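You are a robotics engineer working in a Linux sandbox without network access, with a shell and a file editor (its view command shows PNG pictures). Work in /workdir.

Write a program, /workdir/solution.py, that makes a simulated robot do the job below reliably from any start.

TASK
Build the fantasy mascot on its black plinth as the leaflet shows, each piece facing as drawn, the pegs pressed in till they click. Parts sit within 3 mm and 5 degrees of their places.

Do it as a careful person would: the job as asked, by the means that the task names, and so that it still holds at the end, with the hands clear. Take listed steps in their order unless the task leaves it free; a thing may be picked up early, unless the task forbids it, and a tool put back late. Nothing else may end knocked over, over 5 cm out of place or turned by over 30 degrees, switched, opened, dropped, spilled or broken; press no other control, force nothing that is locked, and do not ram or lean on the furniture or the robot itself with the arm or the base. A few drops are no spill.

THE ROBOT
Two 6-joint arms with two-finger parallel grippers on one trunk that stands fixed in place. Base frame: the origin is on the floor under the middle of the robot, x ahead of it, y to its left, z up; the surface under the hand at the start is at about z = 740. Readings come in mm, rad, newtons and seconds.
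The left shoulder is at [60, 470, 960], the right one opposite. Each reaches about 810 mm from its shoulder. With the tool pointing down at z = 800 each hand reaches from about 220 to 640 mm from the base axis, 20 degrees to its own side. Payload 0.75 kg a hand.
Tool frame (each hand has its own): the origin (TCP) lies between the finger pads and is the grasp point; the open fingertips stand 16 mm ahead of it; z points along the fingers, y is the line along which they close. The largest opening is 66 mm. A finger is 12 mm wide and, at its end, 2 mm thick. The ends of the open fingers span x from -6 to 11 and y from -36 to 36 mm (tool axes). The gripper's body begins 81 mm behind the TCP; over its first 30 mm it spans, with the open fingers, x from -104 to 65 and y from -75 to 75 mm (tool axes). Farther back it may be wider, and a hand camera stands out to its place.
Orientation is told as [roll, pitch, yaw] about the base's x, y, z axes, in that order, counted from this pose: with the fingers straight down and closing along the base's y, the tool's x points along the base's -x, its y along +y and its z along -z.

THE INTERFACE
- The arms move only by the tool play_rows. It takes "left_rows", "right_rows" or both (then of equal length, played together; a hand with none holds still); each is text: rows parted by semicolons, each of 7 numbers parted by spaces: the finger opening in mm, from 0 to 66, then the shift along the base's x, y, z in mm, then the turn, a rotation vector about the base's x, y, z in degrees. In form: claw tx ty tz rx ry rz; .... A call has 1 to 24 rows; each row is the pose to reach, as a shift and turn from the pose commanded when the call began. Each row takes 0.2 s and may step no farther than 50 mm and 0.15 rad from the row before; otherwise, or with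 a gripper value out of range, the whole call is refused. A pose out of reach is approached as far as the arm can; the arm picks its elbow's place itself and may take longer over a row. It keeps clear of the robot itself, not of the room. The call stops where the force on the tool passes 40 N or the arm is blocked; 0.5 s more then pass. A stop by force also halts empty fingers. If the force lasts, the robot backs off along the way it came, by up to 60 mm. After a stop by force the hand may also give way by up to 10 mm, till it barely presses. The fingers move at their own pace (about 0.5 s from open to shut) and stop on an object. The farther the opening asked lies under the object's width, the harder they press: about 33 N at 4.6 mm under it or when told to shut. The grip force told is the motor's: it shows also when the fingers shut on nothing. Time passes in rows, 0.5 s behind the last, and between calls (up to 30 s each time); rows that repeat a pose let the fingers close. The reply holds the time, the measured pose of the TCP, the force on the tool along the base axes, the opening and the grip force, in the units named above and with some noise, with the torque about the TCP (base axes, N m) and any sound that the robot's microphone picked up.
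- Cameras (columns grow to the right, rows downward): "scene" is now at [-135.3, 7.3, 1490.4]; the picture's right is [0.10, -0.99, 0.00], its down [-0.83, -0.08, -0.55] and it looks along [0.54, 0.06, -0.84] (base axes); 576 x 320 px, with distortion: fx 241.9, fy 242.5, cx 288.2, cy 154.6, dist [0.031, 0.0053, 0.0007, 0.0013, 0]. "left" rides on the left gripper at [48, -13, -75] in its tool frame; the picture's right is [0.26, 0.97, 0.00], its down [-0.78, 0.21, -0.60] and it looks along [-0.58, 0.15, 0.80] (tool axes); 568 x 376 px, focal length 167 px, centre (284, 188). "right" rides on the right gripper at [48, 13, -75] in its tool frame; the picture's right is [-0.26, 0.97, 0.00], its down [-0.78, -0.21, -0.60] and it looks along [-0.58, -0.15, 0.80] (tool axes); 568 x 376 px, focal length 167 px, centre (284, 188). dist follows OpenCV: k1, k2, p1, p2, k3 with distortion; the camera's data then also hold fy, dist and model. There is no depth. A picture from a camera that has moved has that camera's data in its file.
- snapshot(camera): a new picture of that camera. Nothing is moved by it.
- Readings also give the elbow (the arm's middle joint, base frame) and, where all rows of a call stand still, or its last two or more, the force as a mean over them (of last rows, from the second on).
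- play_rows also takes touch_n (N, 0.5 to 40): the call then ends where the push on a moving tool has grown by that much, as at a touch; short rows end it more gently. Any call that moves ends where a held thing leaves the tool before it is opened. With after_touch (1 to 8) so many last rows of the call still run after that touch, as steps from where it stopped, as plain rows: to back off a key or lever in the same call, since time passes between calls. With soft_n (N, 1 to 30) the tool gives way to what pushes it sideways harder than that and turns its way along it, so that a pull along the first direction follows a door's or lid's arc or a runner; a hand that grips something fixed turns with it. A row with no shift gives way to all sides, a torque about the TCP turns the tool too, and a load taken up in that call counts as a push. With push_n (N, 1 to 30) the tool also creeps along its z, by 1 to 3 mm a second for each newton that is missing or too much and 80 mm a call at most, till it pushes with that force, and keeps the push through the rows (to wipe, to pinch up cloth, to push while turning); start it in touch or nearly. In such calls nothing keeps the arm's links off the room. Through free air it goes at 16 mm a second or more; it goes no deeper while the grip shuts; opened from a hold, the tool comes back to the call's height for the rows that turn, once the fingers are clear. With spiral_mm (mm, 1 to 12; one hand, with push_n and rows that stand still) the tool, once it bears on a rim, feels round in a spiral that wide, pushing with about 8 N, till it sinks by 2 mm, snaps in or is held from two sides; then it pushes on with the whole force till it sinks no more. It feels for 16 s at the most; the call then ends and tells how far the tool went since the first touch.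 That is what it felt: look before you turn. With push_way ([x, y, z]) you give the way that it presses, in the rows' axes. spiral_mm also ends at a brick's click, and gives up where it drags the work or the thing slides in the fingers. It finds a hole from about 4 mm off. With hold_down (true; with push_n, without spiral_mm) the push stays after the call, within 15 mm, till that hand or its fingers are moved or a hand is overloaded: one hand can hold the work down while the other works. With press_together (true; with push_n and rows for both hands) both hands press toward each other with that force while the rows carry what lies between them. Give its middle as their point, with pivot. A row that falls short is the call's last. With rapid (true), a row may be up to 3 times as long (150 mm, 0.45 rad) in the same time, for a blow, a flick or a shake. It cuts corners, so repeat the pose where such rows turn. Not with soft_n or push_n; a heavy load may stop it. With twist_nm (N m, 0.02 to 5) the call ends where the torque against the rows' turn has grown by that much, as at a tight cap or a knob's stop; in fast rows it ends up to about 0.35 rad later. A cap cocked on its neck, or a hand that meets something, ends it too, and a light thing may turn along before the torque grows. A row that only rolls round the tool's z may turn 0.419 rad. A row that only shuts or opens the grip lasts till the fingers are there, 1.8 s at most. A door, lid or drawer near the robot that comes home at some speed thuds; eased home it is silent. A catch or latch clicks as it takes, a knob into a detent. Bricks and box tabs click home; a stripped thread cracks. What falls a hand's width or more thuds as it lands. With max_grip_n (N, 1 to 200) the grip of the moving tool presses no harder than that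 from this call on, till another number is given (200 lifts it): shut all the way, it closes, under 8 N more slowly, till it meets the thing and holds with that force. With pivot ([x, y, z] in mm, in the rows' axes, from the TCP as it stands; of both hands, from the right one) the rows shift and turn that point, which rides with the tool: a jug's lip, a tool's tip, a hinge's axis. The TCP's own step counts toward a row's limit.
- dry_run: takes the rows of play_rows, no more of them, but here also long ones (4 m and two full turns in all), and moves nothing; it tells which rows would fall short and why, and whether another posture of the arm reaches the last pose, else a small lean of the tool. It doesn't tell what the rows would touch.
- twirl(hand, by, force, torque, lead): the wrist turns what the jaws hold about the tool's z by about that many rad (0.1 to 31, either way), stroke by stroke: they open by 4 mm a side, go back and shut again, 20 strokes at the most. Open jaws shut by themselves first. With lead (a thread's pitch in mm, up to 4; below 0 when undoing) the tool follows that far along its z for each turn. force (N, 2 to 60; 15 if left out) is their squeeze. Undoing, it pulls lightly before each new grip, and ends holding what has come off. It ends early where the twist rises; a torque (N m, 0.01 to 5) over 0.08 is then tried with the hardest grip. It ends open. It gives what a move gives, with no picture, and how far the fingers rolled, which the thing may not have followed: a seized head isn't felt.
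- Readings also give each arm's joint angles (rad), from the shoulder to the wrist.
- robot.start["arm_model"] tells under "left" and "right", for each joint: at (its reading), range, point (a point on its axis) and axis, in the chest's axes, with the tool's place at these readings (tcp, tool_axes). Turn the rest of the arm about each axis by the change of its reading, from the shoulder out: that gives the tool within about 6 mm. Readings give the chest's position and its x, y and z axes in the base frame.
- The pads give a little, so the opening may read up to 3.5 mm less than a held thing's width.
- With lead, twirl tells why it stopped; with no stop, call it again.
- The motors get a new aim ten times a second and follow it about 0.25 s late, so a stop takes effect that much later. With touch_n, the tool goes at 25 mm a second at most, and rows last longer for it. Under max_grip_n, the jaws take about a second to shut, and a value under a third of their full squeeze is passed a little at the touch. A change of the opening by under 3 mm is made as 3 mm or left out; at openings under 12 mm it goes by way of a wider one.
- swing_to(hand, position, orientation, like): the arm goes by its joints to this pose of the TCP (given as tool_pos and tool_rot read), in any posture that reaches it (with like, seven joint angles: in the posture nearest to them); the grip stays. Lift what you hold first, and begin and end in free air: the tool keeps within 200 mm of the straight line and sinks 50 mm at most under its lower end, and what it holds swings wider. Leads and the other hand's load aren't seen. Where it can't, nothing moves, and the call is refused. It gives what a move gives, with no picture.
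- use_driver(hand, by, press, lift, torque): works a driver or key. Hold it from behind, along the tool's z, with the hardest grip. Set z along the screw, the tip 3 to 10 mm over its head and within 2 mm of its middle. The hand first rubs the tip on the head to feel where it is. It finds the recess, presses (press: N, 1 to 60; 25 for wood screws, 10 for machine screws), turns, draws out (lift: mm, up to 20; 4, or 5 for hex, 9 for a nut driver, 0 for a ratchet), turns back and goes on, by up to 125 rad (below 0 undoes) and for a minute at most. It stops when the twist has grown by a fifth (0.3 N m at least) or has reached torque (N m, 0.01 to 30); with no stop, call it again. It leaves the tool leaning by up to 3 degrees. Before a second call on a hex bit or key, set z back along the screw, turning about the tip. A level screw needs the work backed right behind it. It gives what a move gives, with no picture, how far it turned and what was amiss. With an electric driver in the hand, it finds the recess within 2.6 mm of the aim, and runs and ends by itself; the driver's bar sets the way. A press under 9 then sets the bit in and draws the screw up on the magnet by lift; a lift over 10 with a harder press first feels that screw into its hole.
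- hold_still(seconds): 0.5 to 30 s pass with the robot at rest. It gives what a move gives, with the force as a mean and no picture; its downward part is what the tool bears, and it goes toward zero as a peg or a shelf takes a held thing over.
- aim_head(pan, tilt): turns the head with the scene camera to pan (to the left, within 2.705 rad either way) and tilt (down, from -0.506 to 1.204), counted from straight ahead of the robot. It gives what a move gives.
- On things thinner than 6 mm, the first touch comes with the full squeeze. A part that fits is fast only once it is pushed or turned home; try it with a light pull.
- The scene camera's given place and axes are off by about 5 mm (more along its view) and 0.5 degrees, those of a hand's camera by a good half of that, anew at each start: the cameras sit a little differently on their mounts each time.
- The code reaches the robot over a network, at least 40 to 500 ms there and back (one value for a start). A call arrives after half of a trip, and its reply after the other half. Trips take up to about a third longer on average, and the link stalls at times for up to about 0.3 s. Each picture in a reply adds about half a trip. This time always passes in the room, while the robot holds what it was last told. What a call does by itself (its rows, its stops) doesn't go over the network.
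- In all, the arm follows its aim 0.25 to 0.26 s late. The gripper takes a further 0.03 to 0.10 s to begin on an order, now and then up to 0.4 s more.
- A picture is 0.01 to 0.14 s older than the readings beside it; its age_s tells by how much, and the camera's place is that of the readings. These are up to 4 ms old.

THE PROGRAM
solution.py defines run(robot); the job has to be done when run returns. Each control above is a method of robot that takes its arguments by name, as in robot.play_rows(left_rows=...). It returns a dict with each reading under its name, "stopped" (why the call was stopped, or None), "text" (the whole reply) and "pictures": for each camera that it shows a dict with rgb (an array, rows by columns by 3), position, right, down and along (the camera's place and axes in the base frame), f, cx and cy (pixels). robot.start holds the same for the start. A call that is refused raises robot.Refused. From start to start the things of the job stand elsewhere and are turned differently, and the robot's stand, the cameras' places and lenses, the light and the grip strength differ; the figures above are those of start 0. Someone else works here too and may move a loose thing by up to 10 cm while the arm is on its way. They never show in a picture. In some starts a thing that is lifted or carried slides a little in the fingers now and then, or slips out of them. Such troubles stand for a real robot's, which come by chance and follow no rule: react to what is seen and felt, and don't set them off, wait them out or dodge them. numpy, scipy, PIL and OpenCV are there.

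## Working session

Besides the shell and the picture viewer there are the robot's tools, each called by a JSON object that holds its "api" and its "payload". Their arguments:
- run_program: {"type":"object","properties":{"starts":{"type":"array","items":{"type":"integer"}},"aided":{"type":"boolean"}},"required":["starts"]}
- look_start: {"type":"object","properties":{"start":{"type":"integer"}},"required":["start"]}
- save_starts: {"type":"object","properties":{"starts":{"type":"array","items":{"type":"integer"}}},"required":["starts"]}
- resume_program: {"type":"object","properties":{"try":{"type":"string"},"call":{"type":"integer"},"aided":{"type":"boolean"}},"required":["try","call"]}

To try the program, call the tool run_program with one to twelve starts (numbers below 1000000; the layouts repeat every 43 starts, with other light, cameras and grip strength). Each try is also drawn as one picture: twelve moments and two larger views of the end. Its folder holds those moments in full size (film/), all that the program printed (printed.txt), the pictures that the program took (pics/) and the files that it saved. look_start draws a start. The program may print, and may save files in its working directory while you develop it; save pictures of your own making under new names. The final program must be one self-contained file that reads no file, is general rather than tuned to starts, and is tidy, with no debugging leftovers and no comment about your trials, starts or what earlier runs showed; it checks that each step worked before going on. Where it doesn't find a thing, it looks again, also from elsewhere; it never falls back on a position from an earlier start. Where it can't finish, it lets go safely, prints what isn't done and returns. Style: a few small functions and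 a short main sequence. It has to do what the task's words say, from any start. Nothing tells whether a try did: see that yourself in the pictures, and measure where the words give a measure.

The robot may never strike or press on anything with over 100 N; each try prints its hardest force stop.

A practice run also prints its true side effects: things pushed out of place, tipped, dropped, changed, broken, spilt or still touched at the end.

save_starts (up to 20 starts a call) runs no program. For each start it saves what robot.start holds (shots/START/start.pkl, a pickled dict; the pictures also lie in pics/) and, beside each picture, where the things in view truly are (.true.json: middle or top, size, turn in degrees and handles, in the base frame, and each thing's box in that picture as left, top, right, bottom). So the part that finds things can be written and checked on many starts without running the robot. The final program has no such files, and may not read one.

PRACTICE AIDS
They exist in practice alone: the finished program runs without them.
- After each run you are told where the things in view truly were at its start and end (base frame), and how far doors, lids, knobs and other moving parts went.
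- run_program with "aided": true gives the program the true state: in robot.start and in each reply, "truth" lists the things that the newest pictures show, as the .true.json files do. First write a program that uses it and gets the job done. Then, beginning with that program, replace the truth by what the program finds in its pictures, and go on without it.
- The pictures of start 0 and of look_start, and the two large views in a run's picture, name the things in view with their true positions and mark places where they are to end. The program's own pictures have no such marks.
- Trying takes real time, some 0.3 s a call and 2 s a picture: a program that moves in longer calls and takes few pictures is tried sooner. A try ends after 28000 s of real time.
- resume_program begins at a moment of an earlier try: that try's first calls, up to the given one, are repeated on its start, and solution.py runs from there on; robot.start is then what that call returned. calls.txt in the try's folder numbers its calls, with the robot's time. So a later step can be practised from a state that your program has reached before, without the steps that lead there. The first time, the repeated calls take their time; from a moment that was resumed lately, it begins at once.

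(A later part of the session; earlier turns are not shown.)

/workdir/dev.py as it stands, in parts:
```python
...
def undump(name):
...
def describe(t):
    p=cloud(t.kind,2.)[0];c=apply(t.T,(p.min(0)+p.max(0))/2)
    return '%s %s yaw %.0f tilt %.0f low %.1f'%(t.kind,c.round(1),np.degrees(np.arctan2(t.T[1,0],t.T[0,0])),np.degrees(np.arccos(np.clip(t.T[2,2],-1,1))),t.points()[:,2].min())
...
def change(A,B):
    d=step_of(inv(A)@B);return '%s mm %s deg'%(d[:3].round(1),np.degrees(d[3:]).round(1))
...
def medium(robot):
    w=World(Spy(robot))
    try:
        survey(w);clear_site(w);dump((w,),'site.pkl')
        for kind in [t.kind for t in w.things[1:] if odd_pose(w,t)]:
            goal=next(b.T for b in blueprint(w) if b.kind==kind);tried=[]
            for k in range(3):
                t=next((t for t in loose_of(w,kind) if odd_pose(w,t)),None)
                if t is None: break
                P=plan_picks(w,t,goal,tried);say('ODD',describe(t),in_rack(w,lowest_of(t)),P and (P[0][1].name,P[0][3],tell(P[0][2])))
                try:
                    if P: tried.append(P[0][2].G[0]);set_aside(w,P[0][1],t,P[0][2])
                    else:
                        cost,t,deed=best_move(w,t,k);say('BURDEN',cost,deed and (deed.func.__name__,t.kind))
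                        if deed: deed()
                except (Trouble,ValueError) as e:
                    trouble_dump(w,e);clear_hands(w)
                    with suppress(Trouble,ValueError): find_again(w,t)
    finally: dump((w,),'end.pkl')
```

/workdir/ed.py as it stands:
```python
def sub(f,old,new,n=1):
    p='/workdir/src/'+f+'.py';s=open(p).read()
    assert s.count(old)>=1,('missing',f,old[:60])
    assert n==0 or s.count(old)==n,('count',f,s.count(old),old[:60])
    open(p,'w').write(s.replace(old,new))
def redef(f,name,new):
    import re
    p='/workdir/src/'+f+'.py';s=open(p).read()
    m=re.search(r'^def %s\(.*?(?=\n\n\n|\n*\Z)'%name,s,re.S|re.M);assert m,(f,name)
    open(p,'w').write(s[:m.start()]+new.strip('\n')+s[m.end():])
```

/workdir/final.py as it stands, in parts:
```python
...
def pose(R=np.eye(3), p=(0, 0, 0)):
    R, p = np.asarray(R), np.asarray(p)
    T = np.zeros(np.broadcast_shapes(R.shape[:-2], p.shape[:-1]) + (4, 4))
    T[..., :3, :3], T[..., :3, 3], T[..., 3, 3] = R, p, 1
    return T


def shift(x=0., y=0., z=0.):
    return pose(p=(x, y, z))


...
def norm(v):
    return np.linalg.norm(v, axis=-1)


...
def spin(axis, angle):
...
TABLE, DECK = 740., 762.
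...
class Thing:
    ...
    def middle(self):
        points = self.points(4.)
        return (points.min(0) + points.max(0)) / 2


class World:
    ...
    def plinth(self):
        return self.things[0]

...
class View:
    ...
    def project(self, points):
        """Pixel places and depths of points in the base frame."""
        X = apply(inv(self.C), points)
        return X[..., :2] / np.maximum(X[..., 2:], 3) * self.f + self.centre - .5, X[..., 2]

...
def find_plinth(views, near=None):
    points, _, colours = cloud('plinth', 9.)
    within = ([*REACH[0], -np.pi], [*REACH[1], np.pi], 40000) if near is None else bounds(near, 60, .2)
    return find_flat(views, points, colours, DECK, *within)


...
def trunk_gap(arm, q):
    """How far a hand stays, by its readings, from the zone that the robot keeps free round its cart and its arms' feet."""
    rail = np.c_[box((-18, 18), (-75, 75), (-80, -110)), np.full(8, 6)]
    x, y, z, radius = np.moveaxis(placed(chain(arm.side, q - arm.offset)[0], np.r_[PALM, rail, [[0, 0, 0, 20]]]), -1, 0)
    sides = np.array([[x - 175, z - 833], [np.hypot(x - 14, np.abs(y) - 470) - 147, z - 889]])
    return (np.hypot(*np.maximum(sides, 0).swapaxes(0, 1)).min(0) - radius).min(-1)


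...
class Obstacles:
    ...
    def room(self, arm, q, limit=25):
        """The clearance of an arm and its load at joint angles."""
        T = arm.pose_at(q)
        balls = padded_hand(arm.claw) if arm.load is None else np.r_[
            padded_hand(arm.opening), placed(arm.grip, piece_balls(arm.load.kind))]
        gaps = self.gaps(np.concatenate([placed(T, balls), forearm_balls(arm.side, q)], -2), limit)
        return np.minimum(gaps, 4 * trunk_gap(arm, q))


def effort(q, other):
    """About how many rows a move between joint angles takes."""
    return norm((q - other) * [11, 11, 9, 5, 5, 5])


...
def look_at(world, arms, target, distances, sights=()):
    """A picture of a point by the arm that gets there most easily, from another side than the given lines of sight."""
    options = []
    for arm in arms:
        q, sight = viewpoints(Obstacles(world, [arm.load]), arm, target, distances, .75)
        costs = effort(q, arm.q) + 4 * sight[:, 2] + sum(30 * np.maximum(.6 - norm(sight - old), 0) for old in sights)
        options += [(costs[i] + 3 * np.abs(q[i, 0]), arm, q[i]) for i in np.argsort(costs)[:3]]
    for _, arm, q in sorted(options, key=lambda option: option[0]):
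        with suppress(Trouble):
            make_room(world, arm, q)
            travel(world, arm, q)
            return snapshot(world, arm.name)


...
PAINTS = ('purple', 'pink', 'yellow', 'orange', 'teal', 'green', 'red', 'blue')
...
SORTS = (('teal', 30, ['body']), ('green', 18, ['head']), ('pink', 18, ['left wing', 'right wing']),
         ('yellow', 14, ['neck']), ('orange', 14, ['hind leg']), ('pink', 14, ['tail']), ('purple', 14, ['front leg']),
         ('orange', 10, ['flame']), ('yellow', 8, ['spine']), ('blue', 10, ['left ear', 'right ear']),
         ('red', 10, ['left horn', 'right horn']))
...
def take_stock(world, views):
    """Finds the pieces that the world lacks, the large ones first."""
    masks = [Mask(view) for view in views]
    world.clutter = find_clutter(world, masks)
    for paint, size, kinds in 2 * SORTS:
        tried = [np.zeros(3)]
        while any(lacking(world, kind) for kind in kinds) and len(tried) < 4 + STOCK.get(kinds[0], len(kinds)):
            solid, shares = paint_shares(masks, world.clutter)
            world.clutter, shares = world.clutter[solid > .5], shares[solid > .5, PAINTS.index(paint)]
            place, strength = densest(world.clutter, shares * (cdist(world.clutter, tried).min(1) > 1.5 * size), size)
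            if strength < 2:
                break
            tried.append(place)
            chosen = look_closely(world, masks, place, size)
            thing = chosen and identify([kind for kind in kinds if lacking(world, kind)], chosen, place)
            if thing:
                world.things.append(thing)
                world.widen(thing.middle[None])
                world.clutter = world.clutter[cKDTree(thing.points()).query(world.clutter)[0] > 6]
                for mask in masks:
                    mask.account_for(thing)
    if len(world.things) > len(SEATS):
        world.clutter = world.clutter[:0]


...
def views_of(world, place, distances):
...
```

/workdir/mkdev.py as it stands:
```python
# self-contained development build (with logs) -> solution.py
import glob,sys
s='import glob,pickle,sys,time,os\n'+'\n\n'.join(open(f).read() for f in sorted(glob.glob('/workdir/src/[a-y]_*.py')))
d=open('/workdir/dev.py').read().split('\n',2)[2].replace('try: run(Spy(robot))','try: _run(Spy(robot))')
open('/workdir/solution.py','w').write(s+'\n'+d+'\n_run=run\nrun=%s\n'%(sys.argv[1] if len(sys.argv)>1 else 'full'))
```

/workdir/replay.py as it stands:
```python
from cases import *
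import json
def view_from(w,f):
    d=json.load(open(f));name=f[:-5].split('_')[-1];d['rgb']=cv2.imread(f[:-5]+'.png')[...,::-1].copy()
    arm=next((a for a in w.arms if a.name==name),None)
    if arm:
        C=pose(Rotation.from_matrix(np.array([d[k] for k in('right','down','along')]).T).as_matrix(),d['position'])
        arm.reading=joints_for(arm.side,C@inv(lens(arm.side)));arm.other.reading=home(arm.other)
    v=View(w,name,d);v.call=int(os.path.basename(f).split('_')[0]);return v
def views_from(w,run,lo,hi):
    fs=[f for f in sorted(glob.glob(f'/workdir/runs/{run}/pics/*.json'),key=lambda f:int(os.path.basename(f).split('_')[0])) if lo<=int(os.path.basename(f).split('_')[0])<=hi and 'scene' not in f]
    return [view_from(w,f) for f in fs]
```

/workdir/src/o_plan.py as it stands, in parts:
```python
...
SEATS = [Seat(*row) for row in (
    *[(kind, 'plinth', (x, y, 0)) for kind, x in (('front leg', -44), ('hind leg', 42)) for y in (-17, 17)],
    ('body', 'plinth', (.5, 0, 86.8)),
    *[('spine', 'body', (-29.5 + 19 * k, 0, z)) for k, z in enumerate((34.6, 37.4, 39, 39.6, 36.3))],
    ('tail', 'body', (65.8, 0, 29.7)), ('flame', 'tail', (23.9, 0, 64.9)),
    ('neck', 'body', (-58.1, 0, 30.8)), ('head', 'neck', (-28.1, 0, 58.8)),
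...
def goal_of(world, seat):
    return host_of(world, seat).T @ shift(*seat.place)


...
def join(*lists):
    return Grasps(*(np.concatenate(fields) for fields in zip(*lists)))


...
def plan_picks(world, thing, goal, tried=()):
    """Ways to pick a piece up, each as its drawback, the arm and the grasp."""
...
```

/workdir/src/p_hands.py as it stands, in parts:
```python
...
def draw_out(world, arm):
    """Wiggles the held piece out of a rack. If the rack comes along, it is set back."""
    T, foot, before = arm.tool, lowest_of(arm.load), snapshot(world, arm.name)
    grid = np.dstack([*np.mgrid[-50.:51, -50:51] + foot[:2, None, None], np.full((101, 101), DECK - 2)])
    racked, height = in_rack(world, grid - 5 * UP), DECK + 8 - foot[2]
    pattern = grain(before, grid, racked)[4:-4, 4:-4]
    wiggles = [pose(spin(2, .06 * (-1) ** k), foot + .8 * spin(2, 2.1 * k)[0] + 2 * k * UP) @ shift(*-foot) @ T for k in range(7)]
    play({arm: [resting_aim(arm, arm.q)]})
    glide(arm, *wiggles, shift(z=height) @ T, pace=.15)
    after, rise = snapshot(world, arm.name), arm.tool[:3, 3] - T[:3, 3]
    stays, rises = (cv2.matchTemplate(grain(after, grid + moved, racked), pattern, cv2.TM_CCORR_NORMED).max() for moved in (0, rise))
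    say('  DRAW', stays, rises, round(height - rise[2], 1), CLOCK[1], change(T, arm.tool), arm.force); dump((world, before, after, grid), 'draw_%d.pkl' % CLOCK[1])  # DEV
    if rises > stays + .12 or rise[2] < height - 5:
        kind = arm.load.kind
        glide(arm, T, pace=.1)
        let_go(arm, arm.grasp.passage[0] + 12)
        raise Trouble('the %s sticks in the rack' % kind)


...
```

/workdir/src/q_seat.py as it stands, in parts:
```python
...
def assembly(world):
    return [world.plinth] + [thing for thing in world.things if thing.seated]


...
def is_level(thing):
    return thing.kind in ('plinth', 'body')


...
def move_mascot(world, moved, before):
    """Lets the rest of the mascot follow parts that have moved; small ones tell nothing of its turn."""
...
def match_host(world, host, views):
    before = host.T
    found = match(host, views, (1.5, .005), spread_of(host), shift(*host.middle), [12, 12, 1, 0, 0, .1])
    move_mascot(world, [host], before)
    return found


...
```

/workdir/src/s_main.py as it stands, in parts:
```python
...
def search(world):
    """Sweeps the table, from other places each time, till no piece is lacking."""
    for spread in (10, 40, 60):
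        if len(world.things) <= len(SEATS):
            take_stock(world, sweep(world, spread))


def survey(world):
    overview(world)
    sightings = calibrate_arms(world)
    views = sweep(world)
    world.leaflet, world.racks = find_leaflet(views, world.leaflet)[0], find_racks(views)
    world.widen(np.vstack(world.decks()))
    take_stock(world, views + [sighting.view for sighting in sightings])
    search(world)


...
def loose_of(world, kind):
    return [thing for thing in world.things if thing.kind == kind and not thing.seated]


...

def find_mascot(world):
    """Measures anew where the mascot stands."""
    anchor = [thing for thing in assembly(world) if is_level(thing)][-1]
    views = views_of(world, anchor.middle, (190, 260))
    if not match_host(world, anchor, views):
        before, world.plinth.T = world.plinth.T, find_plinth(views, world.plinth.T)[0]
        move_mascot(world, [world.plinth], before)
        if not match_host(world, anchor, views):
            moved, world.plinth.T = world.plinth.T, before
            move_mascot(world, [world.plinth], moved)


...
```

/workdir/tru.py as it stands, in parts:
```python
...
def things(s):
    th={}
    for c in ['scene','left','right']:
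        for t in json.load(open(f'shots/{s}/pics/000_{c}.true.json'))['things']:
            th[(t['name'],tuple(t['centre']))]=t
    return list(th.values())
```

View /workdir/v/a.png

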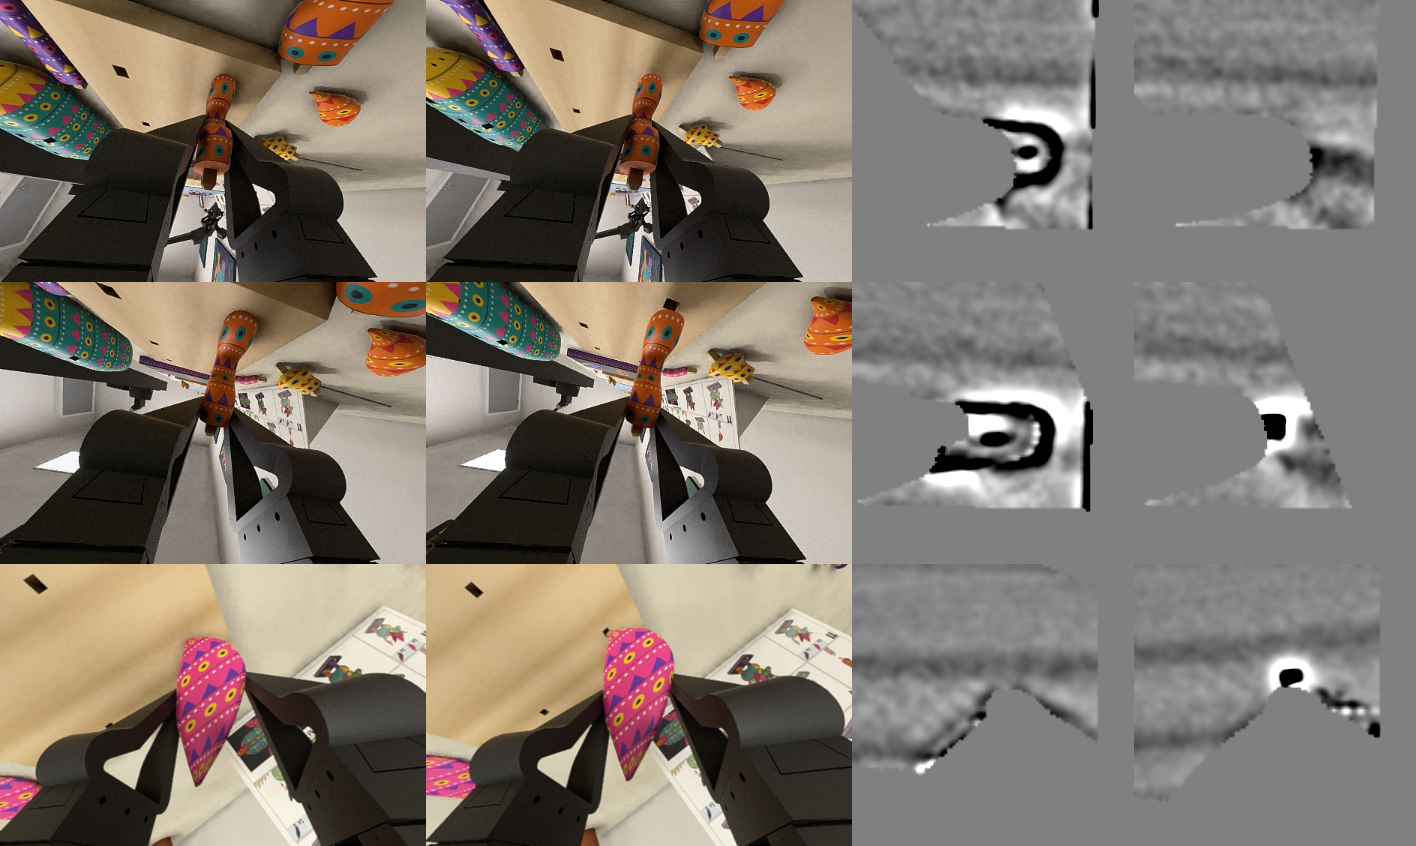

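```bash
cd /workdir && cat > e.py <<'EOF'
from ed import *
sub('p_hands','if rises > stays + .12 or','if rises > max(stays + .12, .7) or')
sub('k_move','''        return np.minimum(gaps, 4 * trunk_gap(arm, q))''','''        trunk = trunk_gap(arm, q)
        return np.min([gaps, 4 * trunk, trunk + 2], 0)''')
sub('k_move','''        costs = effort(q, arm.q) + 4 * sight[:, 2] + sum(30 * np.maximum(.6 - norm(sight - old), 0) for old in sights)
''','''        costs = effort(q, arm.q) + (4 if target[2] < DECK + 3 else -15) * sight[:, 2]
        costs += sum(30 * np.maximum(.6 - norm(sight - old), 0) for old in sights)
''')
sub('m_search','''    for paint, size, kinds in 2 * SORTS:''','''    for leniency, (paint, size, kinds) in product((0, .3), SORTS):''')
sub('m_search','''            world.clutter, shares = world.clutter[solid > .5], shares[solid > .5, PAINTS.index(paint)]
''','''            shares = shares[:, PAINTS.index(paint)] + leniency * shares.sum(1)
            world.clutter, shares = world.clutter[solid > .5], shares[solid > .5]
''')
sub('m_search','''"""Finds the pieces that the world lacks, the large ones first."""''','''"""Finds the pieces that the world lacks, the large ones first; in a second round also among patches of other colours."""''')
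redef('s_main','find_mascot','''def set_plinth(world, T):
    before, world.plinth.T = world.plinth.T, T
    move_mascot(world, [world.plinth], before)


def find_mascot(world):
    """Measures anew where the mascot stands."""
    anchor, before = [thing for thing in assembly(world) if is_level(thing)][-1], world.plinth.T
    views = views_of(world, anchor.middle, (190, 260))
    if match_host(world, anchor, views):
        return
    for near in (before, None):
        set_plinth(world, find_plinth(views, near)[0])
        if match_host(world, anchor, views):
            return
    set_plinth(world, before)
''')
sub('s_main','''sighting in sightings])
    search(world)''','''sighting in sightings])
    find_mascot(world)
    search(world)''')
EOF
python3 e.py && cat > t.py <<'EOF'
from replay import *
import dev
w=undump('runs/049_start211/survey.pkl')[0]
V=views_from(w,'049_start211',230,420)
p=np.array([318,-3,762.])
V=[v for v in V if 170<norm(v.C[:3,3]-p)<290 and 120<v.project(p[None])[0][0,0]<450 and 40<v.project(p[None])[0][0,1]<200]
print(len(V));V=V[::max(len(V)//3,1)][:3]
dev.views_of=lambda *a:V
T0=w.plinth.T.copy();t=time.time();find_mascot(w);print(describe(w.plinth),time.time()-t);T1=w.plinth.T.copy()
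for d in ((34,0,0),(-34,0,0),(0,86,0),(0,-86,0),(70,70,.3),(-20,15,.1),(15,5,0)):
    w.plinth.T=shift(d[0],d[1],0)@T1@pose(spin(2,d[2]));t=time.time();find_mascot(w);print(d,change(T1,w.plinth.T),round(time.time()-t))
EOF
rm -f say.txt; python3 t.py; cut -c1-120 say.txt | head -30
```

```text
2
plinth [316.5  -2.4 762.1] yaw -91 tilt 0 low 762.1 3.77199649810791
(34, 0, 0) [-0.   0.1 -0. ] mm [ 0. -0.  0.] deg 4
(-34, 0, 0) [ 0. -0.  0.] mm [-0. -0. -0.] deg 2
(0, 86, 0) [-0.1  0.1 -0. ] mm [ 0.  0. -0.] deg 6
(0, -86, 0) [-0.1  0.1 -0. ] mm [0. 0. 0.] deg 6
(70, 70, 0.3) [-0.5  0.6 -0.1] mm [0.  0.  0.4] deg 3
(-20, 15, 0.1) [-0.  0. -0.] mm [0. 0. 0.] deg 3
(15, 5, 0) [ 0. -0. -0.] mm [-0. -0.  0.] deg 2
[0 2]   match plinth [1.273] [14392.] [-0.1  3.6 -1.1] mm [-0.  -0.   0.4] deg
[0 5]   wide match [0.626] [16934. 17126.] [  0.  -12.1  -1.8] mm [-0.8 -0.6 -1.1] deg
[0 5]   match plinth [0.143] [24239.] [-0.   0.3  0.1] mm [ 0.  -0.   0.1] deg
[0 6]   match plinth [0.648] [17660.] [ 0.1  1.5 -1.4] mm [-0.  -0.  -0.2] deg
[0 9]   wide match [0.635] [17221. 17078.] [ 1.   1.4 -1.8] mm [-1.  -0.5 -0.3] deg
[0 9]   match plinth [0.143] [24238.] [-0.1 -0.   0.1] mm [ 0.  -0.  -0.1] deg
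[0 9]   match plinth [0.528] [19504.] [-0.9  1.  -2.3] mm [-0. -0. -0.] deg
[0 11]   wide match [0.536] [19456. 19464.] [-0.3  1.  -2.5] mm [-0.3 -0.4 -0.1] deg
[0 11]   match plinth [0.143] [24239.] [-0.1  0.4  0.1] mm [ 0.  -0.   0.2] deg
[0 12]   match plinth [0.706] [18751.] [0.9 1.2 0.3] mm [-0.   0.  -0.3] deg
[0 13]   wide match [0.709] [18970. 18841.] [0.6 1.3 0.5] mm [-0.2  0.6 -0.5] deg
[0 14]   match plinth [0.851] [10991.] [ 0.3 -1.9  2.9] mm [0.  0.  0.5] deg
[0 16]   wide match [0.811] [12156. 12012.] [-1.5  3.4  5. ] mm [ 0.4  0.7 -6.3] deg
[0 18]   match plinth [0.143] [24231.] [ 0.5 -0.3  0.1] mm [ 0.  -0.   0.2] deg
[0 18]   match plinth [0.603] [18453.] [ 0.  -1.8  2.2] mm [-0.   0.  -0.2] deg
[0 20]   wide match [0.606] [18497. 18500.] [-0.3 -2.3  2.8] mm [-0.1 -0.  -0.3] deg
[0 20]   match plinth [1.549] [7573.] [-3.1 -2.6  1.1] mm [ 0.   0.  -0.3] deg
[0 22]   wide match [1.532] [7613. 7676.] [-3.2 -4.9  2.7] mm [ 0.3  0.  -1.6] deg
[0 24]   match plinth [0.143] [24236.] [ 0.1 -0.3  0.1] mm [ 0.  -0.  -0.2] deg
[0 24]   match plinth [1.547] [11500.] [-0.1  2.8  0.2] mm [-0. -0. -0.] deg
[0 27]   wide match [1.436] [13164. 11750.] [ 11.3 -11.   -0.7] mm [-0.   0.2 -7.6] deg
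[0 27]   match plinth [0.142] [24215.] [-0.4 -3.5  0. ] mm [ 0.  -0.  -3.7] deg
[0 27]   match plinth [1.214] [22354.] [-0.2  0.2 -2.2] mm [-0.   0.   0.6] deg
[0 29]   wide match [0.687] [19632. 24829.] [ 13.  -13.8  -4. ] mm [-0.2 -0.1 -5.9] deg
[0 30]   match plinth [0.143] [24239.] [-0.1  0.1  0.1] mm [ 0.  -0.  -0.2] deg
[0 30]   match plinth [1.021] [16867.] [ 0.9  2.7 -3.1] mm [-0.  -0.   0.2] deg
[0 32]   wide match [0.143] [24236. 24240.] [  5.3 -14.9  -0. ] mm [-0. -0.  0.] deg
```

```bash
cd /workdir && sed -i "s/finally: dump((w,),'end.pkl')/finally: dump((w,MOVES),'end.pkl')/" dev.py && python3 mkdev.py medium && cat > scr.py <<'EOF'
# after medium runs: missing pieces and dear plans
from dev import *
for run in sys.argv[1:]:
    w=undump(f'runs/{run}/site.pkl')[0];out=[]
    for seat in SEATS:
        c=loose_of(w,seat.kind)
        if not c: out.append(seat.kind+' MISSING');t=Thing(seat.kind,np.eye(4));w.things.append(t)
        else:
            P=sorted([(p[0],p,t) for t in c[:2] for p in plan_picks(w,t,goal_of(w,seat))[:1]],key=lambda x:x[0]);t=P[0][2] if P else c[0]
            if not P or P[0][0]>12: out.append('%s %s'%(seat.kind,'%s%d %.0f'%(P[0][1][1].name[0],P[0][1][3],P[0][0]) if P else 'NONE '+str(t.middle.round())))
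        t.T=goal_of(w,seat);t.seated=True
    print(run,int(run.split('start')[1])%43,', '.join(out))
EOF
```

```text
(no output)
```

{"api": "run_program", "payload": {"starts": [178,179,182,183,186,187,192,194]}}

```text
start 178: the program ran to its end; ended at 526 s after 309 calls; force stops 0; side effects: none; picture: runs/050_start178/film.png
truly, at the start (base frame, mm): mascot plinth middle [465.0, -70.0, 751.0], turned -90.0 degrees; mascot body middle [311.0, 101.0, 773.0], turned -73.0 degrees; front leg middle [568.0, 37.0, 749.0], turned 161.0 degrees; front leg middle [278.0, 223.0, 749.0], turned -29.0 degrees; big hind leg middle [492.0, 328.0, 750.0], turned 37.0 degrees; big hind leg middle [606.0, 151.0, 750.0], turned 152.0 degrees; back spine middle [390.0, -245.0, 771.0], turned -90.0 degrees; back spine middle [390.0, -287.0, 771.0], turned 90.0 degrees; back spine middle [391.0, -332.0, 771.0], turned 0.0 degrees; back spine middle [390.0, -377.0, 771.0], turned -90.0 degrees; back spine middle [390.0, -419.0, 771.0], turned 90.0 degrees; ruffed neck middle [690.0, 279.0, 757.0], turned 36.0 degrees; curved tail middle [413.0, 197.0, 748.0], turned 149.0 degrees; left wing middle [517.0, -526.0, 744.0], turned -140.0 degrees; right wing middle [300.0, -340.0, 747.0], turned -179.0 degrees; mascot head middle [314.0, 334.0, 761.0], turned 149.0 degrees
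truly, at the end (base frame, mm): mascot plinth middle [465.0, -70.0, 751.0], turned -90.0 degrees; mascot body middle [311.0, 101.0, 773.0], turned -73.0 degrees; front leg middle [568.0, 37.0, 749.0], turned 161.0 degrees; front leg middle [278.0, 223.0, 749.0], turned -29.0 degrees; big hind leg middle [492.0, 328.0, 750.0], turned 37.0 degrees; big hind leg middle [664.0, 212.0, 750.0], turned -156.0 degrees; ruffed neck middle [690.0, 279.0, 757.0], turned 36.0 degrees; curved tail middle [413.0, 197.0, 748.0], turned 149.0 degrees; left wing middle [517.0, -526.0, 744.0], turned -140.0 degrees; right wing middle [300.0, -340.0, 747.0], turned -179.0 degrees; mascot head middle [314.0, 334.0, 761.0], turned 149.0 degrees; tail flame middle [325.0, -118.0, 747.0], turned -67.0 degrees; left horn middle [398.0, -524.0, 744.0], turned 142.0 degrees; left ear middle [345.0, -502.0, 745.0], turned -144.0 degrees; right horn middle [362.0, -209.0, 746.0], turned 118.0 degrees; right ear middle [636.0, -397.0, 745.0], turned 118.0 degrees

start 179: the program ran to its end; ended at 466 s after 235 calls; force stops 0; side effects: none; picture: runs/050_start179/film.png
truly, at the start (base frame, mm): mascot plinth middle [515.0, 37.0, 751.0], turned 31.0 degrees; mascot body middle [322.0, 217.0, 773.0], turned -93.0 degrees; front leg middle [259.0, 240.0, 749.0], turned 127.0 degrees; front leg middle [544.0, 462.0, 749.0], turned -63.0 degrees; big hind leg middle [472.0, 467.0, 750.0], turned -119.0 degrees; big hind leg middle [640.0, 345.0, 750.0], turned 166.0 degrees; back spine middle [390.0, -145.0, 771.0], turned -90.0 degrees; back spine middle [390.0, -187.0, 771.0], turned 90.0 degrees; back spine middle [391.0, -232.0, 771.0], turned 0.0 degrees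; back spine middle [390.0, -277.0, 771.0], turned -90.0 degrees; back spine middle [390.0, -319.0, 771.0], turned 90.0 degrees; ruffed neck middle [601.0, 192.0, 757.0], turned 170.0 degrees; curved tail middle [448.0, 528.0, 748.0], turned 22.0 degrees; left wing middle [631.0, -292.0, 744.0], turned -42.0 degrees; right wing middle [508.0, -155.0, 763.0], turned -150.0 degrees; mascot head middle [410.0, 331.0, 761.0], turned 78.0 degrees
truly, at the end (base frame, mm): mascot plinth middle [515.0, 37.0, 751.0], turned 31.0 degrees; mascot body middle [322.0, 217.0, 773.0], turned -93.0 degrees; front leg middle [259.0, 240.0, 749.0], turned 127.0 degrees; front leg middle [544.0, 462.0, 749.0], turned -63.0 degrees; big hind leg middle [472.0, 467.0, 750.0], turned -119.0 degrees; big hind leg middle [671.0, 386.0, 750.0], turned 104.0 degrees; back spine middle [390.0, -145.0, 771.0], turned -90.0 degrees; back spine middle [390.0, -187.0, 771.0], turned 90.0 degrees; back spine middle [391.0, -232.0, 771.0], turned 0.0 degrees; ruffed neck middle [601.0, 192.0, 757.0], turned 170.0 degrees; curved tail middle [360.0, 423.0, 748.0], turned 91.0 degrees; left wing middle [631.0, -279.0, 744.0], turned 0.0 degrees; right wing middle [273.0, -190.0, 744.0], turned 47.0 degrees; mascot head middle [410.0, 331.0, 761.0], turned 78.0 degrees; tail flame middle [339.0, -58.0, 747.0], turned 24.0 degrees; left horn middle [265.0, -73.0, 744.0], turned 15.0 degrees

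start 182: the program crashed; ended at 53 s after 30 calls; force stops 0; side effects: none; picture: runs/050_start182/film.png
truly, at the start (base frame, mm): mascot plinth middle [415.0, -120.0, 751.0], turned -90.0 degrees; mascot body middle [283.0, 121.0, 773.0], turned -108.0 degrees; front leg middle [584.0, -101.0, 749.0], turned 175.0 degrees; front leg middle [546.0, 56.0, 749.0], turned -17.0 degrees; big hind leg middle [399.0, 330.0, 750.0], turned -76.0 degrees; big hind leg middle [405.0, 269.0, 750.0], turned 79.0 degrees; back spine middle [340.0, -295.0, 771.0], turned -90.0 degrees; back spine middle [340.0, -337.0, 771.0], turned 90.0 degrees; back spine middle [341.0, -382.0, 771.0], turned 0.0 degrees; back spine middle [340.0, -427.0, 771.0], turned -90.0 degrees; back spine middle [340.0, -469.0, 771.0], turned 90.0 degrees; ruffed neck middle [600.0, 210.0, 757.0], turned -129.0 degrees; curved tail middle [530.0, -41.0, 748.0], turned -112.0 degrees; left wing middle [321.0, -549.0, 744.0], turned -178.0 degrees; right wing middle [603.0, -407.0, 747.0], turned -37.0 degrees; mascot head middle [270.0, 316.0, 761.0], turned -147.0 degrees
truly, at the end (base frame, mm): mascot plinth middle [415.0, -120.0, 751.0], turned -90.0 degrees; mascot body middle [283.0, 121.0, 773.0], turned -108.0 degrees; front leg middle [584.0, -101.0, 749.0], turned 175.0 degrees; front leg middle [546.0, 56.0, 749.0], turned -17.0 degrees; big hind leg middle [399.0, 330.0, 750.0], turned -76.0 degrees; big hind leg middle [405.0, 269.0, 750.0], turned 79.0 degrees; back spine middle [340.0, -295.0, 771.0], turned -90.0 degrees; back spine middle [341.0, -382.0, 771.0], turned 0.0 degrees; back spine middle [340.0, -427.0, 771.0], turned -90.0 degrees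; back spine middle [340.0, -469.0, 771.0], turned 90.0 degrees; curved tail middle [530.0, -41.0, 748.0], turned -112.0 degrees; left wing middle [321.0, -549.0, 744.0], turned -178.0 degrees; right wing middle [603.0, -407.0, 747.0], turned -37.0 degrees; mascot head middle [270.0, 316.0, 761.0], turned -147.0 degrees; tail flame middle [258.0, -246.0, 747.0], turned -97.0 degrees; left horn middle [218.0, -328.0, 744.0], turned -46.0 degrees
Traceback (most recent call last):
  File "solution.py", line 3125, in medium
    survey(w);clear_site(w);dump((w,),'site.pkl')
    ~~~~~~^^^
  File "solution.py", line 2832, in survey
    sightings = calibrate_arms(world)
  File "solution.py", line 1400, in calibrate_arms
    raise Trouble('the %s hand could not be calibrated' % arm.name)
<run_path>.Trouble: the left hand could not be calibrated

start 183: the program ran to its end; ended at 417 s after 245 calls; force stops 0; side effects: none; picture: runs/050_start183/film.png
truly, at the start (base frame, mm): mascot plinth middle [450.0, 31.0, 751.0], turned -90.0 degrees; mascot body middle [361.0, 325.0, 773.0], turned 78.0 degrees; front leg middle [320.0, 205.0, 749.0], turned 68.0 degrees; front leg middle [449.0, 478.0, 749.0], turned 96.0 degrees; big hind leg middle [589.0, 36.0, 750.0], turned 96.0 degrees; big hind leg middle [611.0, 394.0, 750.0], turned 101.0 degrees; back spine middle [398.0, -182.0, 771.0], turned -88.0 degrees; back spine middle [399.0, -223.0, 771.0], turned 92.0 degrees; back spine middle [402.0, -269.0, 771.0], turned 2.0 degrees; back spine middle [402.0, -314.0, 771.0], turned -88.0 degrees; back spine middle [403.0, -355.0, 771.0], turned 92.0 degrees; ruffed neck middle [631.0, 257.0, 757.0], turned -61.0 degrees; curved tail middle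 [359.0, 157.0, 748.0], turned 60.0 degrees; left wing middle [337.0, -409.0, 744.0], turned -3.0 degrees; right wing middle [448.0, -430.0, 747.0], turned 23.0 degrees; mascot head middle [506.0, 464.0, 761.0], turned -127.0 degrees
truly, at the end (base frame, mm): mascot plinth middle [450.0, 31.0, 751.0], turned -90.0 degrees; mascot body middle [361.0, 325.0, 773.0], turned 78.0 degrees; front leg middle [320.0, 205.0, 749.0], turned 68.0 degrees; front leg middle [449.0, 478.0, 749.0], turned 96.0 degrees; ruffed neck middle [631.0, 257.0, 757.0], turned -61.0 degrees; curved tail middle [359.0, 157.0, 748.0], turned 60.0 degrees; left wing middle [337.0, -409.0, 744.0], turned -3.0 degrees; right wing middle [448.0, -430.0, 747.0], turned 23.0 degrees; mascot head middle [506.0, 464.0, 761.0], turned -127.0 degrees; tail flame middle [344.0, -37.0, 747.0], turned 132.0 degrees; left horn middle [370.0, -155.0, 744.0], turned 155.0 degrees; left ear middle [336.0, 69.0, 745.0], turned 149.0 degrees; right horn middle [264.0, -170.0, 746.0], turned -79.0 degrees; right ear middle [653.0, -241.0, 745.0], turned -33.0 degrees; small drying block middle [500.0, 277.0, 751.0], turned -89.0 degrees; large drying block middle [481.0, -266.0, 751.0], turned -88.0 degrees

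start 186: the program ran to its end; ended at 482 s after 271 calls; force stops 0; side effects: none; picture: runs/050_start186/film.png
truly, at the start (base frame, mm): mascot plinth middle [451.0, -47.0, 751.0], turned 11.0 degrees; mascot body middle [271.0, 187.0, 773.0], turned -71.0 degrees; front leg middle [520.0, 90.0, 749.0], turned -99.0 degrees; front leg middle [446.0, 79.0, 749.0], turned 40.0 degrees; big hind leg middle [447.0, 418.0, 750.0], turned -103.0 degrees; big hind leg middle [386.0, 68.0, 750.0], turned -155.0 degrees; back spine middle [340.0, -195.0, 771.0], turned -90.0 degrees; back spine middle [340.0, -237.0, 771.0], turned 90.0 degrees; back spine middle [341.0, -282.0, 771.0], turned 0.0 degrees; back spine middle [340.0, -327.0, 771.0], turned -90.0 degrees; back spine middle [340.0, -369.0, 771.0], turned 90.0 degrees; ruffed neck middle [572.0, 301.0, 757.0], turned 109.0 degrees; curved tail middle [357.0, 434.0, 748.0], turned -175.0 degrees; left wing middle [434.0, -504.0, 744.0], turned 72.0 degrees; right wing middle [564.0, -352.0, 747.0], turned 128.0 degrees; mascot head middle [256.0, 347.0, 761.0], turned -98.0 degrees
truly, at the end (base frame, mm): mascot plinth middle [451.0, -47.0, 751.0], turned 11.0 degrees; mascot body middle [271.0, 187.0, 773.0], turned -71.0 degrees; front leg middle [520.0, 90.0, 749.0], turned -99.0 degrees; front leg middle [446.0, 79.0, 749.0], turned 40.0 degrees; big hind leg middle [447.0, 418.0, 750.0], turned -103.0 degrees; big hind leg middle [386.0, 68.0, 750.0], turned -155.0 degrees; back spine middle [340.0, -195.0, 771.0], turned -90.0 degrees; back spine middle [340.0, -237.0, 771.0], turned 90.0 degrees; back spine middle [341.0, -282.0, 771.0], turned 0.0 degrees;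 back spine middle [340.0, -327.0, 771.0], turned -90.0 degrees; back spine middle [340.0, -369.0, 771.0], turned 90.0 degrees; ruffed neck middle [572.0, 301.0, 757.0], turned 109.0 degrees; curved tail middle [357.0, 434.0, 748.0], turned -175.0 degrees; left wing middle [434.0, -504.0, 744.0], turned 72.0 degrees; right wing middle [566.0, -358.0, 747.0], turned 157.0 degrees; mascot head middle [256.0, 347.0, 761.0], turned -98.0 degrees

start 187: the program ran to its end; ended at 594 s after 268 calls; force stops 0; side effects: none; picture: runs/050_start187/film.png
truly, at the start (base frame, mm): mascot plinth middle [465.0, 30.0, 751.0], turned -90.0 degrees; mascot body middle [303.0, 266.0, 773.0], turned -75.0 degrees; front leg middle [469.0, 417.0, 749.0], turned 64.0 degrees; front leg middle [551.0, 97.0, 749.0], turned -45.0 degrees; big hind leg middle [605.0, 212.0, 750.0], turned -14.0 degrees; big hind leg middle [596.0, 404.0, 750.0], turned 3.0 degrees; back spine middle [390.0, -145.0, 771.0], turned -90.0 degrees; back spine middle [390.0, -187.0, 771.0], turned 90.0 degrees; back spine middle [391.0, -232.0, 771.0], turned 0.0 degrees; back spine middle [390.0, -277.0, 771.0], turned -90.0 degrees; back spine middle [390.0, -319.0, 771.0], turned 90.0 degrees; ruffed neck middle [600.0, 89.0, 757.0], turned -158.0 degrees; curved tail middle [719.0, 287.0, 748.0], turned -70.0 degrees; left wing middle [611.0, -252.0, 756.0], turned 71.0 degrees; right wing middle [449.0, -445.0, 747.0], turned -112.0 degrees; mascot head middle [401.0, 490.0, 761.0], turned 75.0 degrees
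truly, at the end (base frame, mm): mascot plinth middle [465.0, 30.0, 751.0], turned -90.0 degrees; mascot body middle [303.0, 266.0, 773.0], turned -75.0 degrees; front leg middle [469.0, 417.0, 749.0], turned 64.0 degrees; front leg middle [551.0, 97.0, 749.0], turned -45.0 degrees; big hind leg middle [612.0, 258.0, 750.0], turned 8.0 degrees; big hind leg middle [596.0, 404.0, 750.0], turned 3.0 degrees; back spine middle [390.0, -145.0, 771.0], turned -90.0 degrees; back spine middle [390.0, -187.0, 771.0], turned 90.0 degrees; back spine middle [391.0, -232.0, 771.0], turned 0.0 degrees; back spine middle [390.0, -277.0, 771.0], turned -90.0 degrees; back spine middle [390.0, -319.0, 771.0], turned 90.0 degrees; ruffed neck middle [600.0, 89.0, 757.0], turned -158.0 degrees; curved tail middle [719.0, 287.0, 748.0], turned -70.0 degrees; left wing middle [617.0, -422.0, 744.0], turned 122.0 degrees; right wing middle [449.0, -445.0, 747.0], turned -112.0 degrees; mascot head middle [401.0, 490.0, 761.0], turned 75.0 degrees

start 192: the program ran to its end; ended at 304 s after 201 calls; force stops 0; side effects: none; picture: runs/050_start192/film.png
truly, at the start (base frame, mm): mascot plinth middle [415.0, -20.0, 751.0], turned -90.0 degrees; mascot body middle [315.0, 198.0, 773.0], turned -95.0 degrees; front leg middle [550.0, 239.0, 749.0], turned 8.0 degrees; front leg middle [568.0, 64.0, 749.0], turned -7.0 degrees; big hind leg middle [547.0, 150.0, 750.0], turned -22.0 degrees; big hind leg middle [464.0, 414.0, 750.0], turned 28.0 degrees; back spine middle [340.0, -195.0, 771.0], turned -90.0 degrees; back spine middle [340.0, -237.0, 771.0], turned 90.0 degrees; back spine middle [341.0, -282.0, 771.0], turned 0.0 degrees; back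 spine middle [340.0, -369.0, 771.0], turned 90.0 degrees; ruffed neck middle [392.0, 409.0, 757.0], turned -80.0 degrees; curved tail middle [521.0, 6.0, 748.0], turned 172.0 degrees; left wing middle [420.0, -510.0, 744.0], turned -121.0 degrees; right wing middle [267.0, -81.0, 747.0], turned -150.0 degrees; mascot head middle [288.0, 431.0, 761.0], turned -97.0 degrees; tail flame middle [276.0, 21.0, 747.0], turned -99.0 degrees
truly, at the end (base frame, mm): mascot plinth middle [415.0, -20.0, 751.0], turned -90.0 degrees; mascot body middle [315.0, 198.0, 773.0], turned -95.0 degrees; front leg middle [550.0, 239.0, 749.0], turned 8.0 degrees; front leg middle [568.0, 64.0, 749.0], turned -7.0 degrees; big hind leg middle [547.0, 150.0, 750.0], turned -22.0 degrees; big hind leg middle [464.0, 414.0, 750.0], turned 28.0 degrees; back spine middle [340.0, -195.0, 771.0], turned -90.0 degrees; back spine middle [341.0, -282.0, 771.0], turned 0.0 degrees; back spine middle [340.0, -327.0, 771.0], turned -90.0 degrees; back spine middle [340.0, -369.0, 771.0], turned 90.0 degrees; ruffed neck middle [392.0, 409.0, 757.0], turned -80.0 degrees; curved tail middle [521.0, 6.0, 748.0], turned 172.0 degrees; left wing middle [420.0, -510.0, 744.0], turned -121.0 degrees; right wing middle [267.0, -81.0, 747.0], turned -150.0 degrees; mascot head middle [288.0, 431.0, 761.0], turned -97.0 degrees; tail flame middle [276.0, 21.0, 747.0], turned -99.0 degrees

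start 194: the program ran to its end; ended at 398 s after 224 calls; force stops 0; side effects: none; picture: runs/050_start194/film.png
truly, at the start (base frame, mm): mascot plinth middle [415.0, -70.0, 751.0], turned -90.0 degrees; mascot body middle [472.0, 400.0, 773.0], turned -155.0 degrees; front leg middle [266.0, 122.0, 749.0], turned -144.0 degrees; front leg middle [339.0, 110.0, 749.0], turned -24.0 degrees; big hind leg middle [304.0, 36.0, 750.0], turned -102.0 degrees; big hind leg middle [614.0, 144.0, 750.0], turned 20.0 degrees; back spine middle [351.0, -268.0, 771.0], turned -93.0 degrees; back spine middle [349.0, -310.0, 771.0], turned 87.0 degrees; back spine middle [347.0, -355.0, 771.0], turned -3.0 degrees; back spine middle [344.0, -400.0, 771.0], turned -93.0 degrees; back spine middle [342.0, -441.0, 771.0], turned 87.0 degrees; ruffed neck middle [516.0, 10.0, 757.0], turned -97.0 degrees; curved tail middle [250.0, 237.0, 748.0], turned -33.0 degrees; left wing middle [563.0, -296.0, 757.0], turned 89.0 degrees; right wing middle [550.0, -55.0, 747.0], turned -74.0 degrees; mascot head middle [281.0, 367.0, 761.0], turned 170.0 degrees
truly, at the end (base frame, mm): mascot plinth middle [415.0, -70.0, 751.0], turned -90.0 degrees; mascot body middle [472.0, 400.0, 773.0], turned -155.0 degrees; front leg middle [266.0, 122.0, 749.0], turned -144.0 degrees; front leg middle [339.0, 110.0, 749.0], turned -24.0 degrees; big hind leg middle [304.0, 36.0, 750.0], turned -102.0 degrees; big hind leg middle [614.0, 144.0, 750.0], turned 20.0 degrees; back spine middle [351.0, -268.0, 771.0], turned -93.0 degrees; back spine middle [349.0, -310.0, 771.0], turned 87.0 degrees; back spine middle [347.0, -355.0, 771.0], turned -3.0 degrees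; back spine middle [344.0, -400.0, 771.0], turned -93.0 degrees; back spine middle [342.0, -441.0, 771.0], turned 87.0 degrees; ruffed neck middle [516.0, 10.0, 757.0], turned -97.0 degrees; curved tail middle [250.0, 237.0, 748.0], turned -33.0 degrees; left wing middle [256.0, -401.0, 744.0], turned 175.0 degrees; right wing middle [572.0, -169.0, 747.0], turned -21.0 degrees; mascot head middle [281.0, 367.0, 761.0], turned 170.0 degrees
```

```bash
cd /workdir; for s in 178 179 183 186 187 192 194; do echo "== $s"; ./lg 050_start$s 0 9999 "FOUND|CUT|TROUBLE|BURDEN|SITE|PUSHED|ODD|ASTRAY" 14 150 | sed -E 's/ tilt [0-9]+ low [0-9.]+//g; s/([0-9]\.[0-9])[0-9]+/\1/g'; done; cat runs/050_start182/say.txt | cut -c1-200 | head -30; cat src/l_survey.py
```

```text
== 178
[308 46] FOUND 20 [282.1 -530.5 691.2 335.3]
[308 71] SITE hind leg [643.7 94.7 750.1] yaw 160 30.0 11.4 ('push', 'left', 'hind leg')
[361 74] PUSHED [28. 69. 0.] [30.6] expected hind leg [642.1 137.1 750.1] yaw -132 got hind leg [669.9 134.3 749.3] yaw 162 tilt 89
[361 96] SITE hind leg [669.9 134.3 749.3] yaw 162 30.0 10.5 ('push', 'left', 'hind leg')
[414 98] PUSHED [17. 86. 0.] [28.6] expected hind leg [658. 199.2 749.3] yaw -137 got hind leg [665.5 204.3 748.8] yaw -157 tilt 8
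[414 102] SITE left horn [592.9 -63.7 744.9] yaw -89 30.0 9.2 ('set_aside', 'right', 'left horn')
[449 145] SITE right horn [358.3 -223.9 746.6] yaw 112 10.0 6.8 ('push', 'right', 'right horn')
[501 146] PUSHED [31. 88. 0.] [27.4] expected right horn [355. -211.7 746.6] yaw 134 got right horn [357.8 -212.3 746.3] yaw 117 ti
[501 148] SITE right ear [558. -164.7 745.3] yaw -156 30.0 6.1 ('set_aside', 'right', 'right ear')
== 179
[290 42] FOUND 20 [259.8 -384.8 645.2 529.6]
[290 68] SITE hind leg [643.5 346.3 750.5] yaw 166 20.2 10.3 ('push', 'left', 'hind leg')
[353 71] PUSHED [4. 76. 0.] [-0.] expected hind leg [664.8 402.6 750.5] yaw 135 got hind leg [674.9 387.7 750. ] yaw 104 tilt 89 low
[353 109] SITE left wing [635.3 -291.9 745.2] yaw -42 10.5 10.4 ('push', 'right', 'left wing')
[405 110] PUSHED [78. 2. 0.] [0.] expected left wing [631.7 -283.3 745.2] yaw 3 got left wing [636.3 -279.3 744.7] yaw 1 tilt 75 low
[405 110] SITE left wing [636.3 -279.3 744.7] yaw 1 7.1 8.6 ('set_aside', 'right', 'left wing')
[405 112] ODD right wing [513. -154.4 762.9] yaw -150 False ('right', 1, 'cost 5.0 at [-0. -0. -12.] z [0. 0.9 -0.2] y [-1. 0. 0.]
[433 114] ODD tail [454.8 529.8 752.1] yaw 21 False ('left', 0, 'cost 2.5 at [-0. 3. -11.] z [-0. -0.9 -0.2] y [1. -0. -0.] w 8 p 
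== 183
[359 46] FOUND 20 [267.6 -430.1 655.2 475.7 ]
[359 86] SITE left ear [368.3 123.9 745.3] yaw 170 7.7 7.0 ('push', 'left', 'left ear')
[417 89] PUSHED [-16. -69. 0.] [0.] expected left ear [351.1 105.7 745.3] yaw 108 got left ear [342.5 68.3 747.8] yaw 158 tilt 102 
== 186
[364 45] FOUND 20 [226.8 -508.5 571.8 438.0]
[364 85] SITE right horn [538.5 -212.2 752.1] yaw -11 30.0 24.8 ('set_aside', 'right', 'right ear')
[428 117] SITE right horn [538.5 -212.2 752.1] yaw -11 30.0 inf None
[428 162] SITE right wing [569.2 -347.2 749.2] yaw 129 7.9 6.0 ('push', 'right', 'right wing')
[482 163] PUSHED [-47. 16. 0.] [0.] expected right wing [565.2 -349.8 749.2] yaw 148 got right wing [571.2 -353. 749. ] yaw 158 til
== 187
[323 38] FOUND 20 [296.3 -439.6 719.9 487.1 ]
[323 74] SITE front leg [551.4 92.2 747.2] yaw -45 7.3 7.7 ('set_aside', 'left', 'neck')
[323 101] SITE hind leg [606.9 207.4 747.7] yaw -14 14.1 10.2 ('push', 'left', 'hind leg')
[377 104] PUSHED [35. 51. 0.] [0.] expected hind leg [613.7 245.5 747.7] yaw 14 got hind leg [613.6 252.4 747.6] yaw 7
[377 141] SITE right horn [588.2 22.5 745. ] yaw 155 30.0 10.4 ('push', 'left', 'right horn')
[433 143] PUSHED [-47. 11. 0.] [-0.] expected right horn [563.8 27. 745. ] yaw -148 got right horn [562.2 26.5 738.1] yaw -154 tilt 
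[433 144] SITE right horn [562.2 26.5 738.1] yaw -154 30.0 8.0 ('set_aside', 'left', 'right horn')
[462 159] SITE left ear [598.5 -80.1 746.8] yaw -158 30.0 9.4 ('push', 'right', 'left ear')
[510 162] PUSHED [-53. 13. 0.] [15.3] expected left ear [550. -69.4 746.8] yaw -133 got left ear [584.4 -72.6 746.8] yaw 165 tilt
[510 175] SITE left ear [584.4 -72.6 746.8] yaw 165 30.0 9.9 ('push', 'right', 'left ear')
[549 175] PUSHED [19. 44. 0.] [-0.] expected left ear [590. -66. 746.8] yaw 82 got left ear [588.5 -62.6 745.2] yaw 79 tilt 102 low
[549 178] ODD left wing [608.1 -257.3 756.3] yaw 70 False ('right', 1, 'cost 5.2 at [0. 3. -10.] z [-0. -1. -0.] y [-1. 0. 0.] w 7 p
== 192
[269 39] FOUND 20 [259.8 -496.7 593.5 432.0 ]
[269 44] SITE left ear [563.6 -83.2 747.9] yaw -3 11.5 8.0 ('set_aside', 'right', 'left ear')
== 194
[304 38] FOUND 20 [240.7 -491.2 617.5 399.6]
[304 44] SITE left ear [298.7 -426.2 748.2] yaw 60 9.7 6.0 ('set_aside', 'right', 'left ear')
[342 50] SITE right wing [552.4 -56.1 747.8] yaw -74 30.0 9.8 ('set_aside', 'right', 'right wing')
[374 55] ODD left wing [566.9 -297.1 757.4] yaw 89 False ('right', 1, 'cost 5.6 at [-0. 0. -10.] z [-0. -1. -0.] y [1. -0. -0.] w 6 
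# ---------------------------------------------------------------- getting to know the room


def overview(world):
    """Finds the plinth and the leaflet with the head's camera."""
    for arm in world.arms:
        arm.resync()
    for pan, tilt in ((0, .75), (.15, .85), (-.15, .65)):
        with suppress(Stopped):
            follow({arm: np.array([arm.q, home(arm)]) for arm in world.arms})
        world.call('aim_head', pan=pan, tilt=tilt)
        view = snapshot(world, 'scene')
        (plinth, plinth_score), (leaflet, leaflet_score) = find_plinth([view]), find_leaflet([view])
        if min(plinth_score, leaflet_score) > .7:
            world.things, world.leaflet = [Thing('plinth', plinth)], leaflet
            return
    raise Trouble('the plinth or the leaflet is not to be seen')


def calibrate_arms(world):
    """Each hand looks at the plinth from postures that differ as much as they can."""
    sightings = []
    for arm in world.arms:
        visited = [arm.q]
        for _ in range(12):
            count = sum(s.view.arm is arm for s in sightings)
            if count == 7:
                break
            q, _ = viewpoints(Obstacles(world), arm, world.plinth.T[:3, 3], (230, 330) if count < 2 else (200, 300), .8)
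            q = q[(placed(arm.pose_at(q), hand_balls(66.))[..., 2].min(1) > 885) & (np.abs(q[:, [3, 5]]).max(1) < 2.2)]
            news = np.min([norm((q - old) * [3, 3, 3, 1, 1.5, .6]) for old in visited], 0)
            visited.append(q[np.argmax(news - .08 * effort(q, arm.q))])
            with suppress(Trouble):
                travel(world, arm, visited[-1])
            view = snapshot(world, arm.name)
            known = world.plinth.T
            world.plinth.T = find_plinth([view], known)[0]
            found = sighting(view, world.plinth, (7, 7, 7, 7, 3.5, 3.5, 1, 1))
            world.plinth.T = known
            if found:
                sightings.append(found)
                errors = calibrate(world, sightings)
        else:
            raise Trouble('the %s hand could not be calibrated' % arm.name)
        with suppress(Trouble):
            travel(world, arm, home(arm))
    say('calibration', errors.round(1), [(arm.offset, arm.mount) for arm in world.arms], world.plinth.T)  # DEV
    return sightings


def sweep(world, spread=0):
    """Pictures of the whole table: each hand scans its half, first across and then outward."""
    stations = [(430, y, .25, -np.pi / 2) for y in (560, 465, 380, 300, 220, 130)]
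    stations += [(x, y, (x - 220) / 520, 0) for x, y in ((500, 170), (430, 150), (360, 150), (290, 150),
                                                        (290, 420), (370, 420), (450, 420), (520, 420))]
    views = []
    for x, y, tilt, roll in stations + RANDOM.uniform([-1, 0, -.003, -.01], [1, 1, .003, .01], (len(stations), 4)) * spread:
        ways = {}
        for arm in world.arms:
            obstacles = Obstacles(world, [arm.load])
            R = spin(1, -tilt) @ DOWN @ spin(2, roll * arm.side)
            q = arm.joints_for(pose(R, [[x - .3 * up, y * arm.side, 910 + up] for up in (0, 40, 80, 130)]))
            q = q[slack(q) > 0]
            q = q[obstacles.room(arm, q) > 20]
            way = route(obstacles, arm, q[0]) if len(q) else None
            if way is not None:
                ways[arm] = way
        if ways:
            with suppress(Stopped):
                follow(ways)
            views += [snapshot(world, arm.name) for arm in ways]
    return viewscat: runs/050_start182/say.txt: No such file or directory
```

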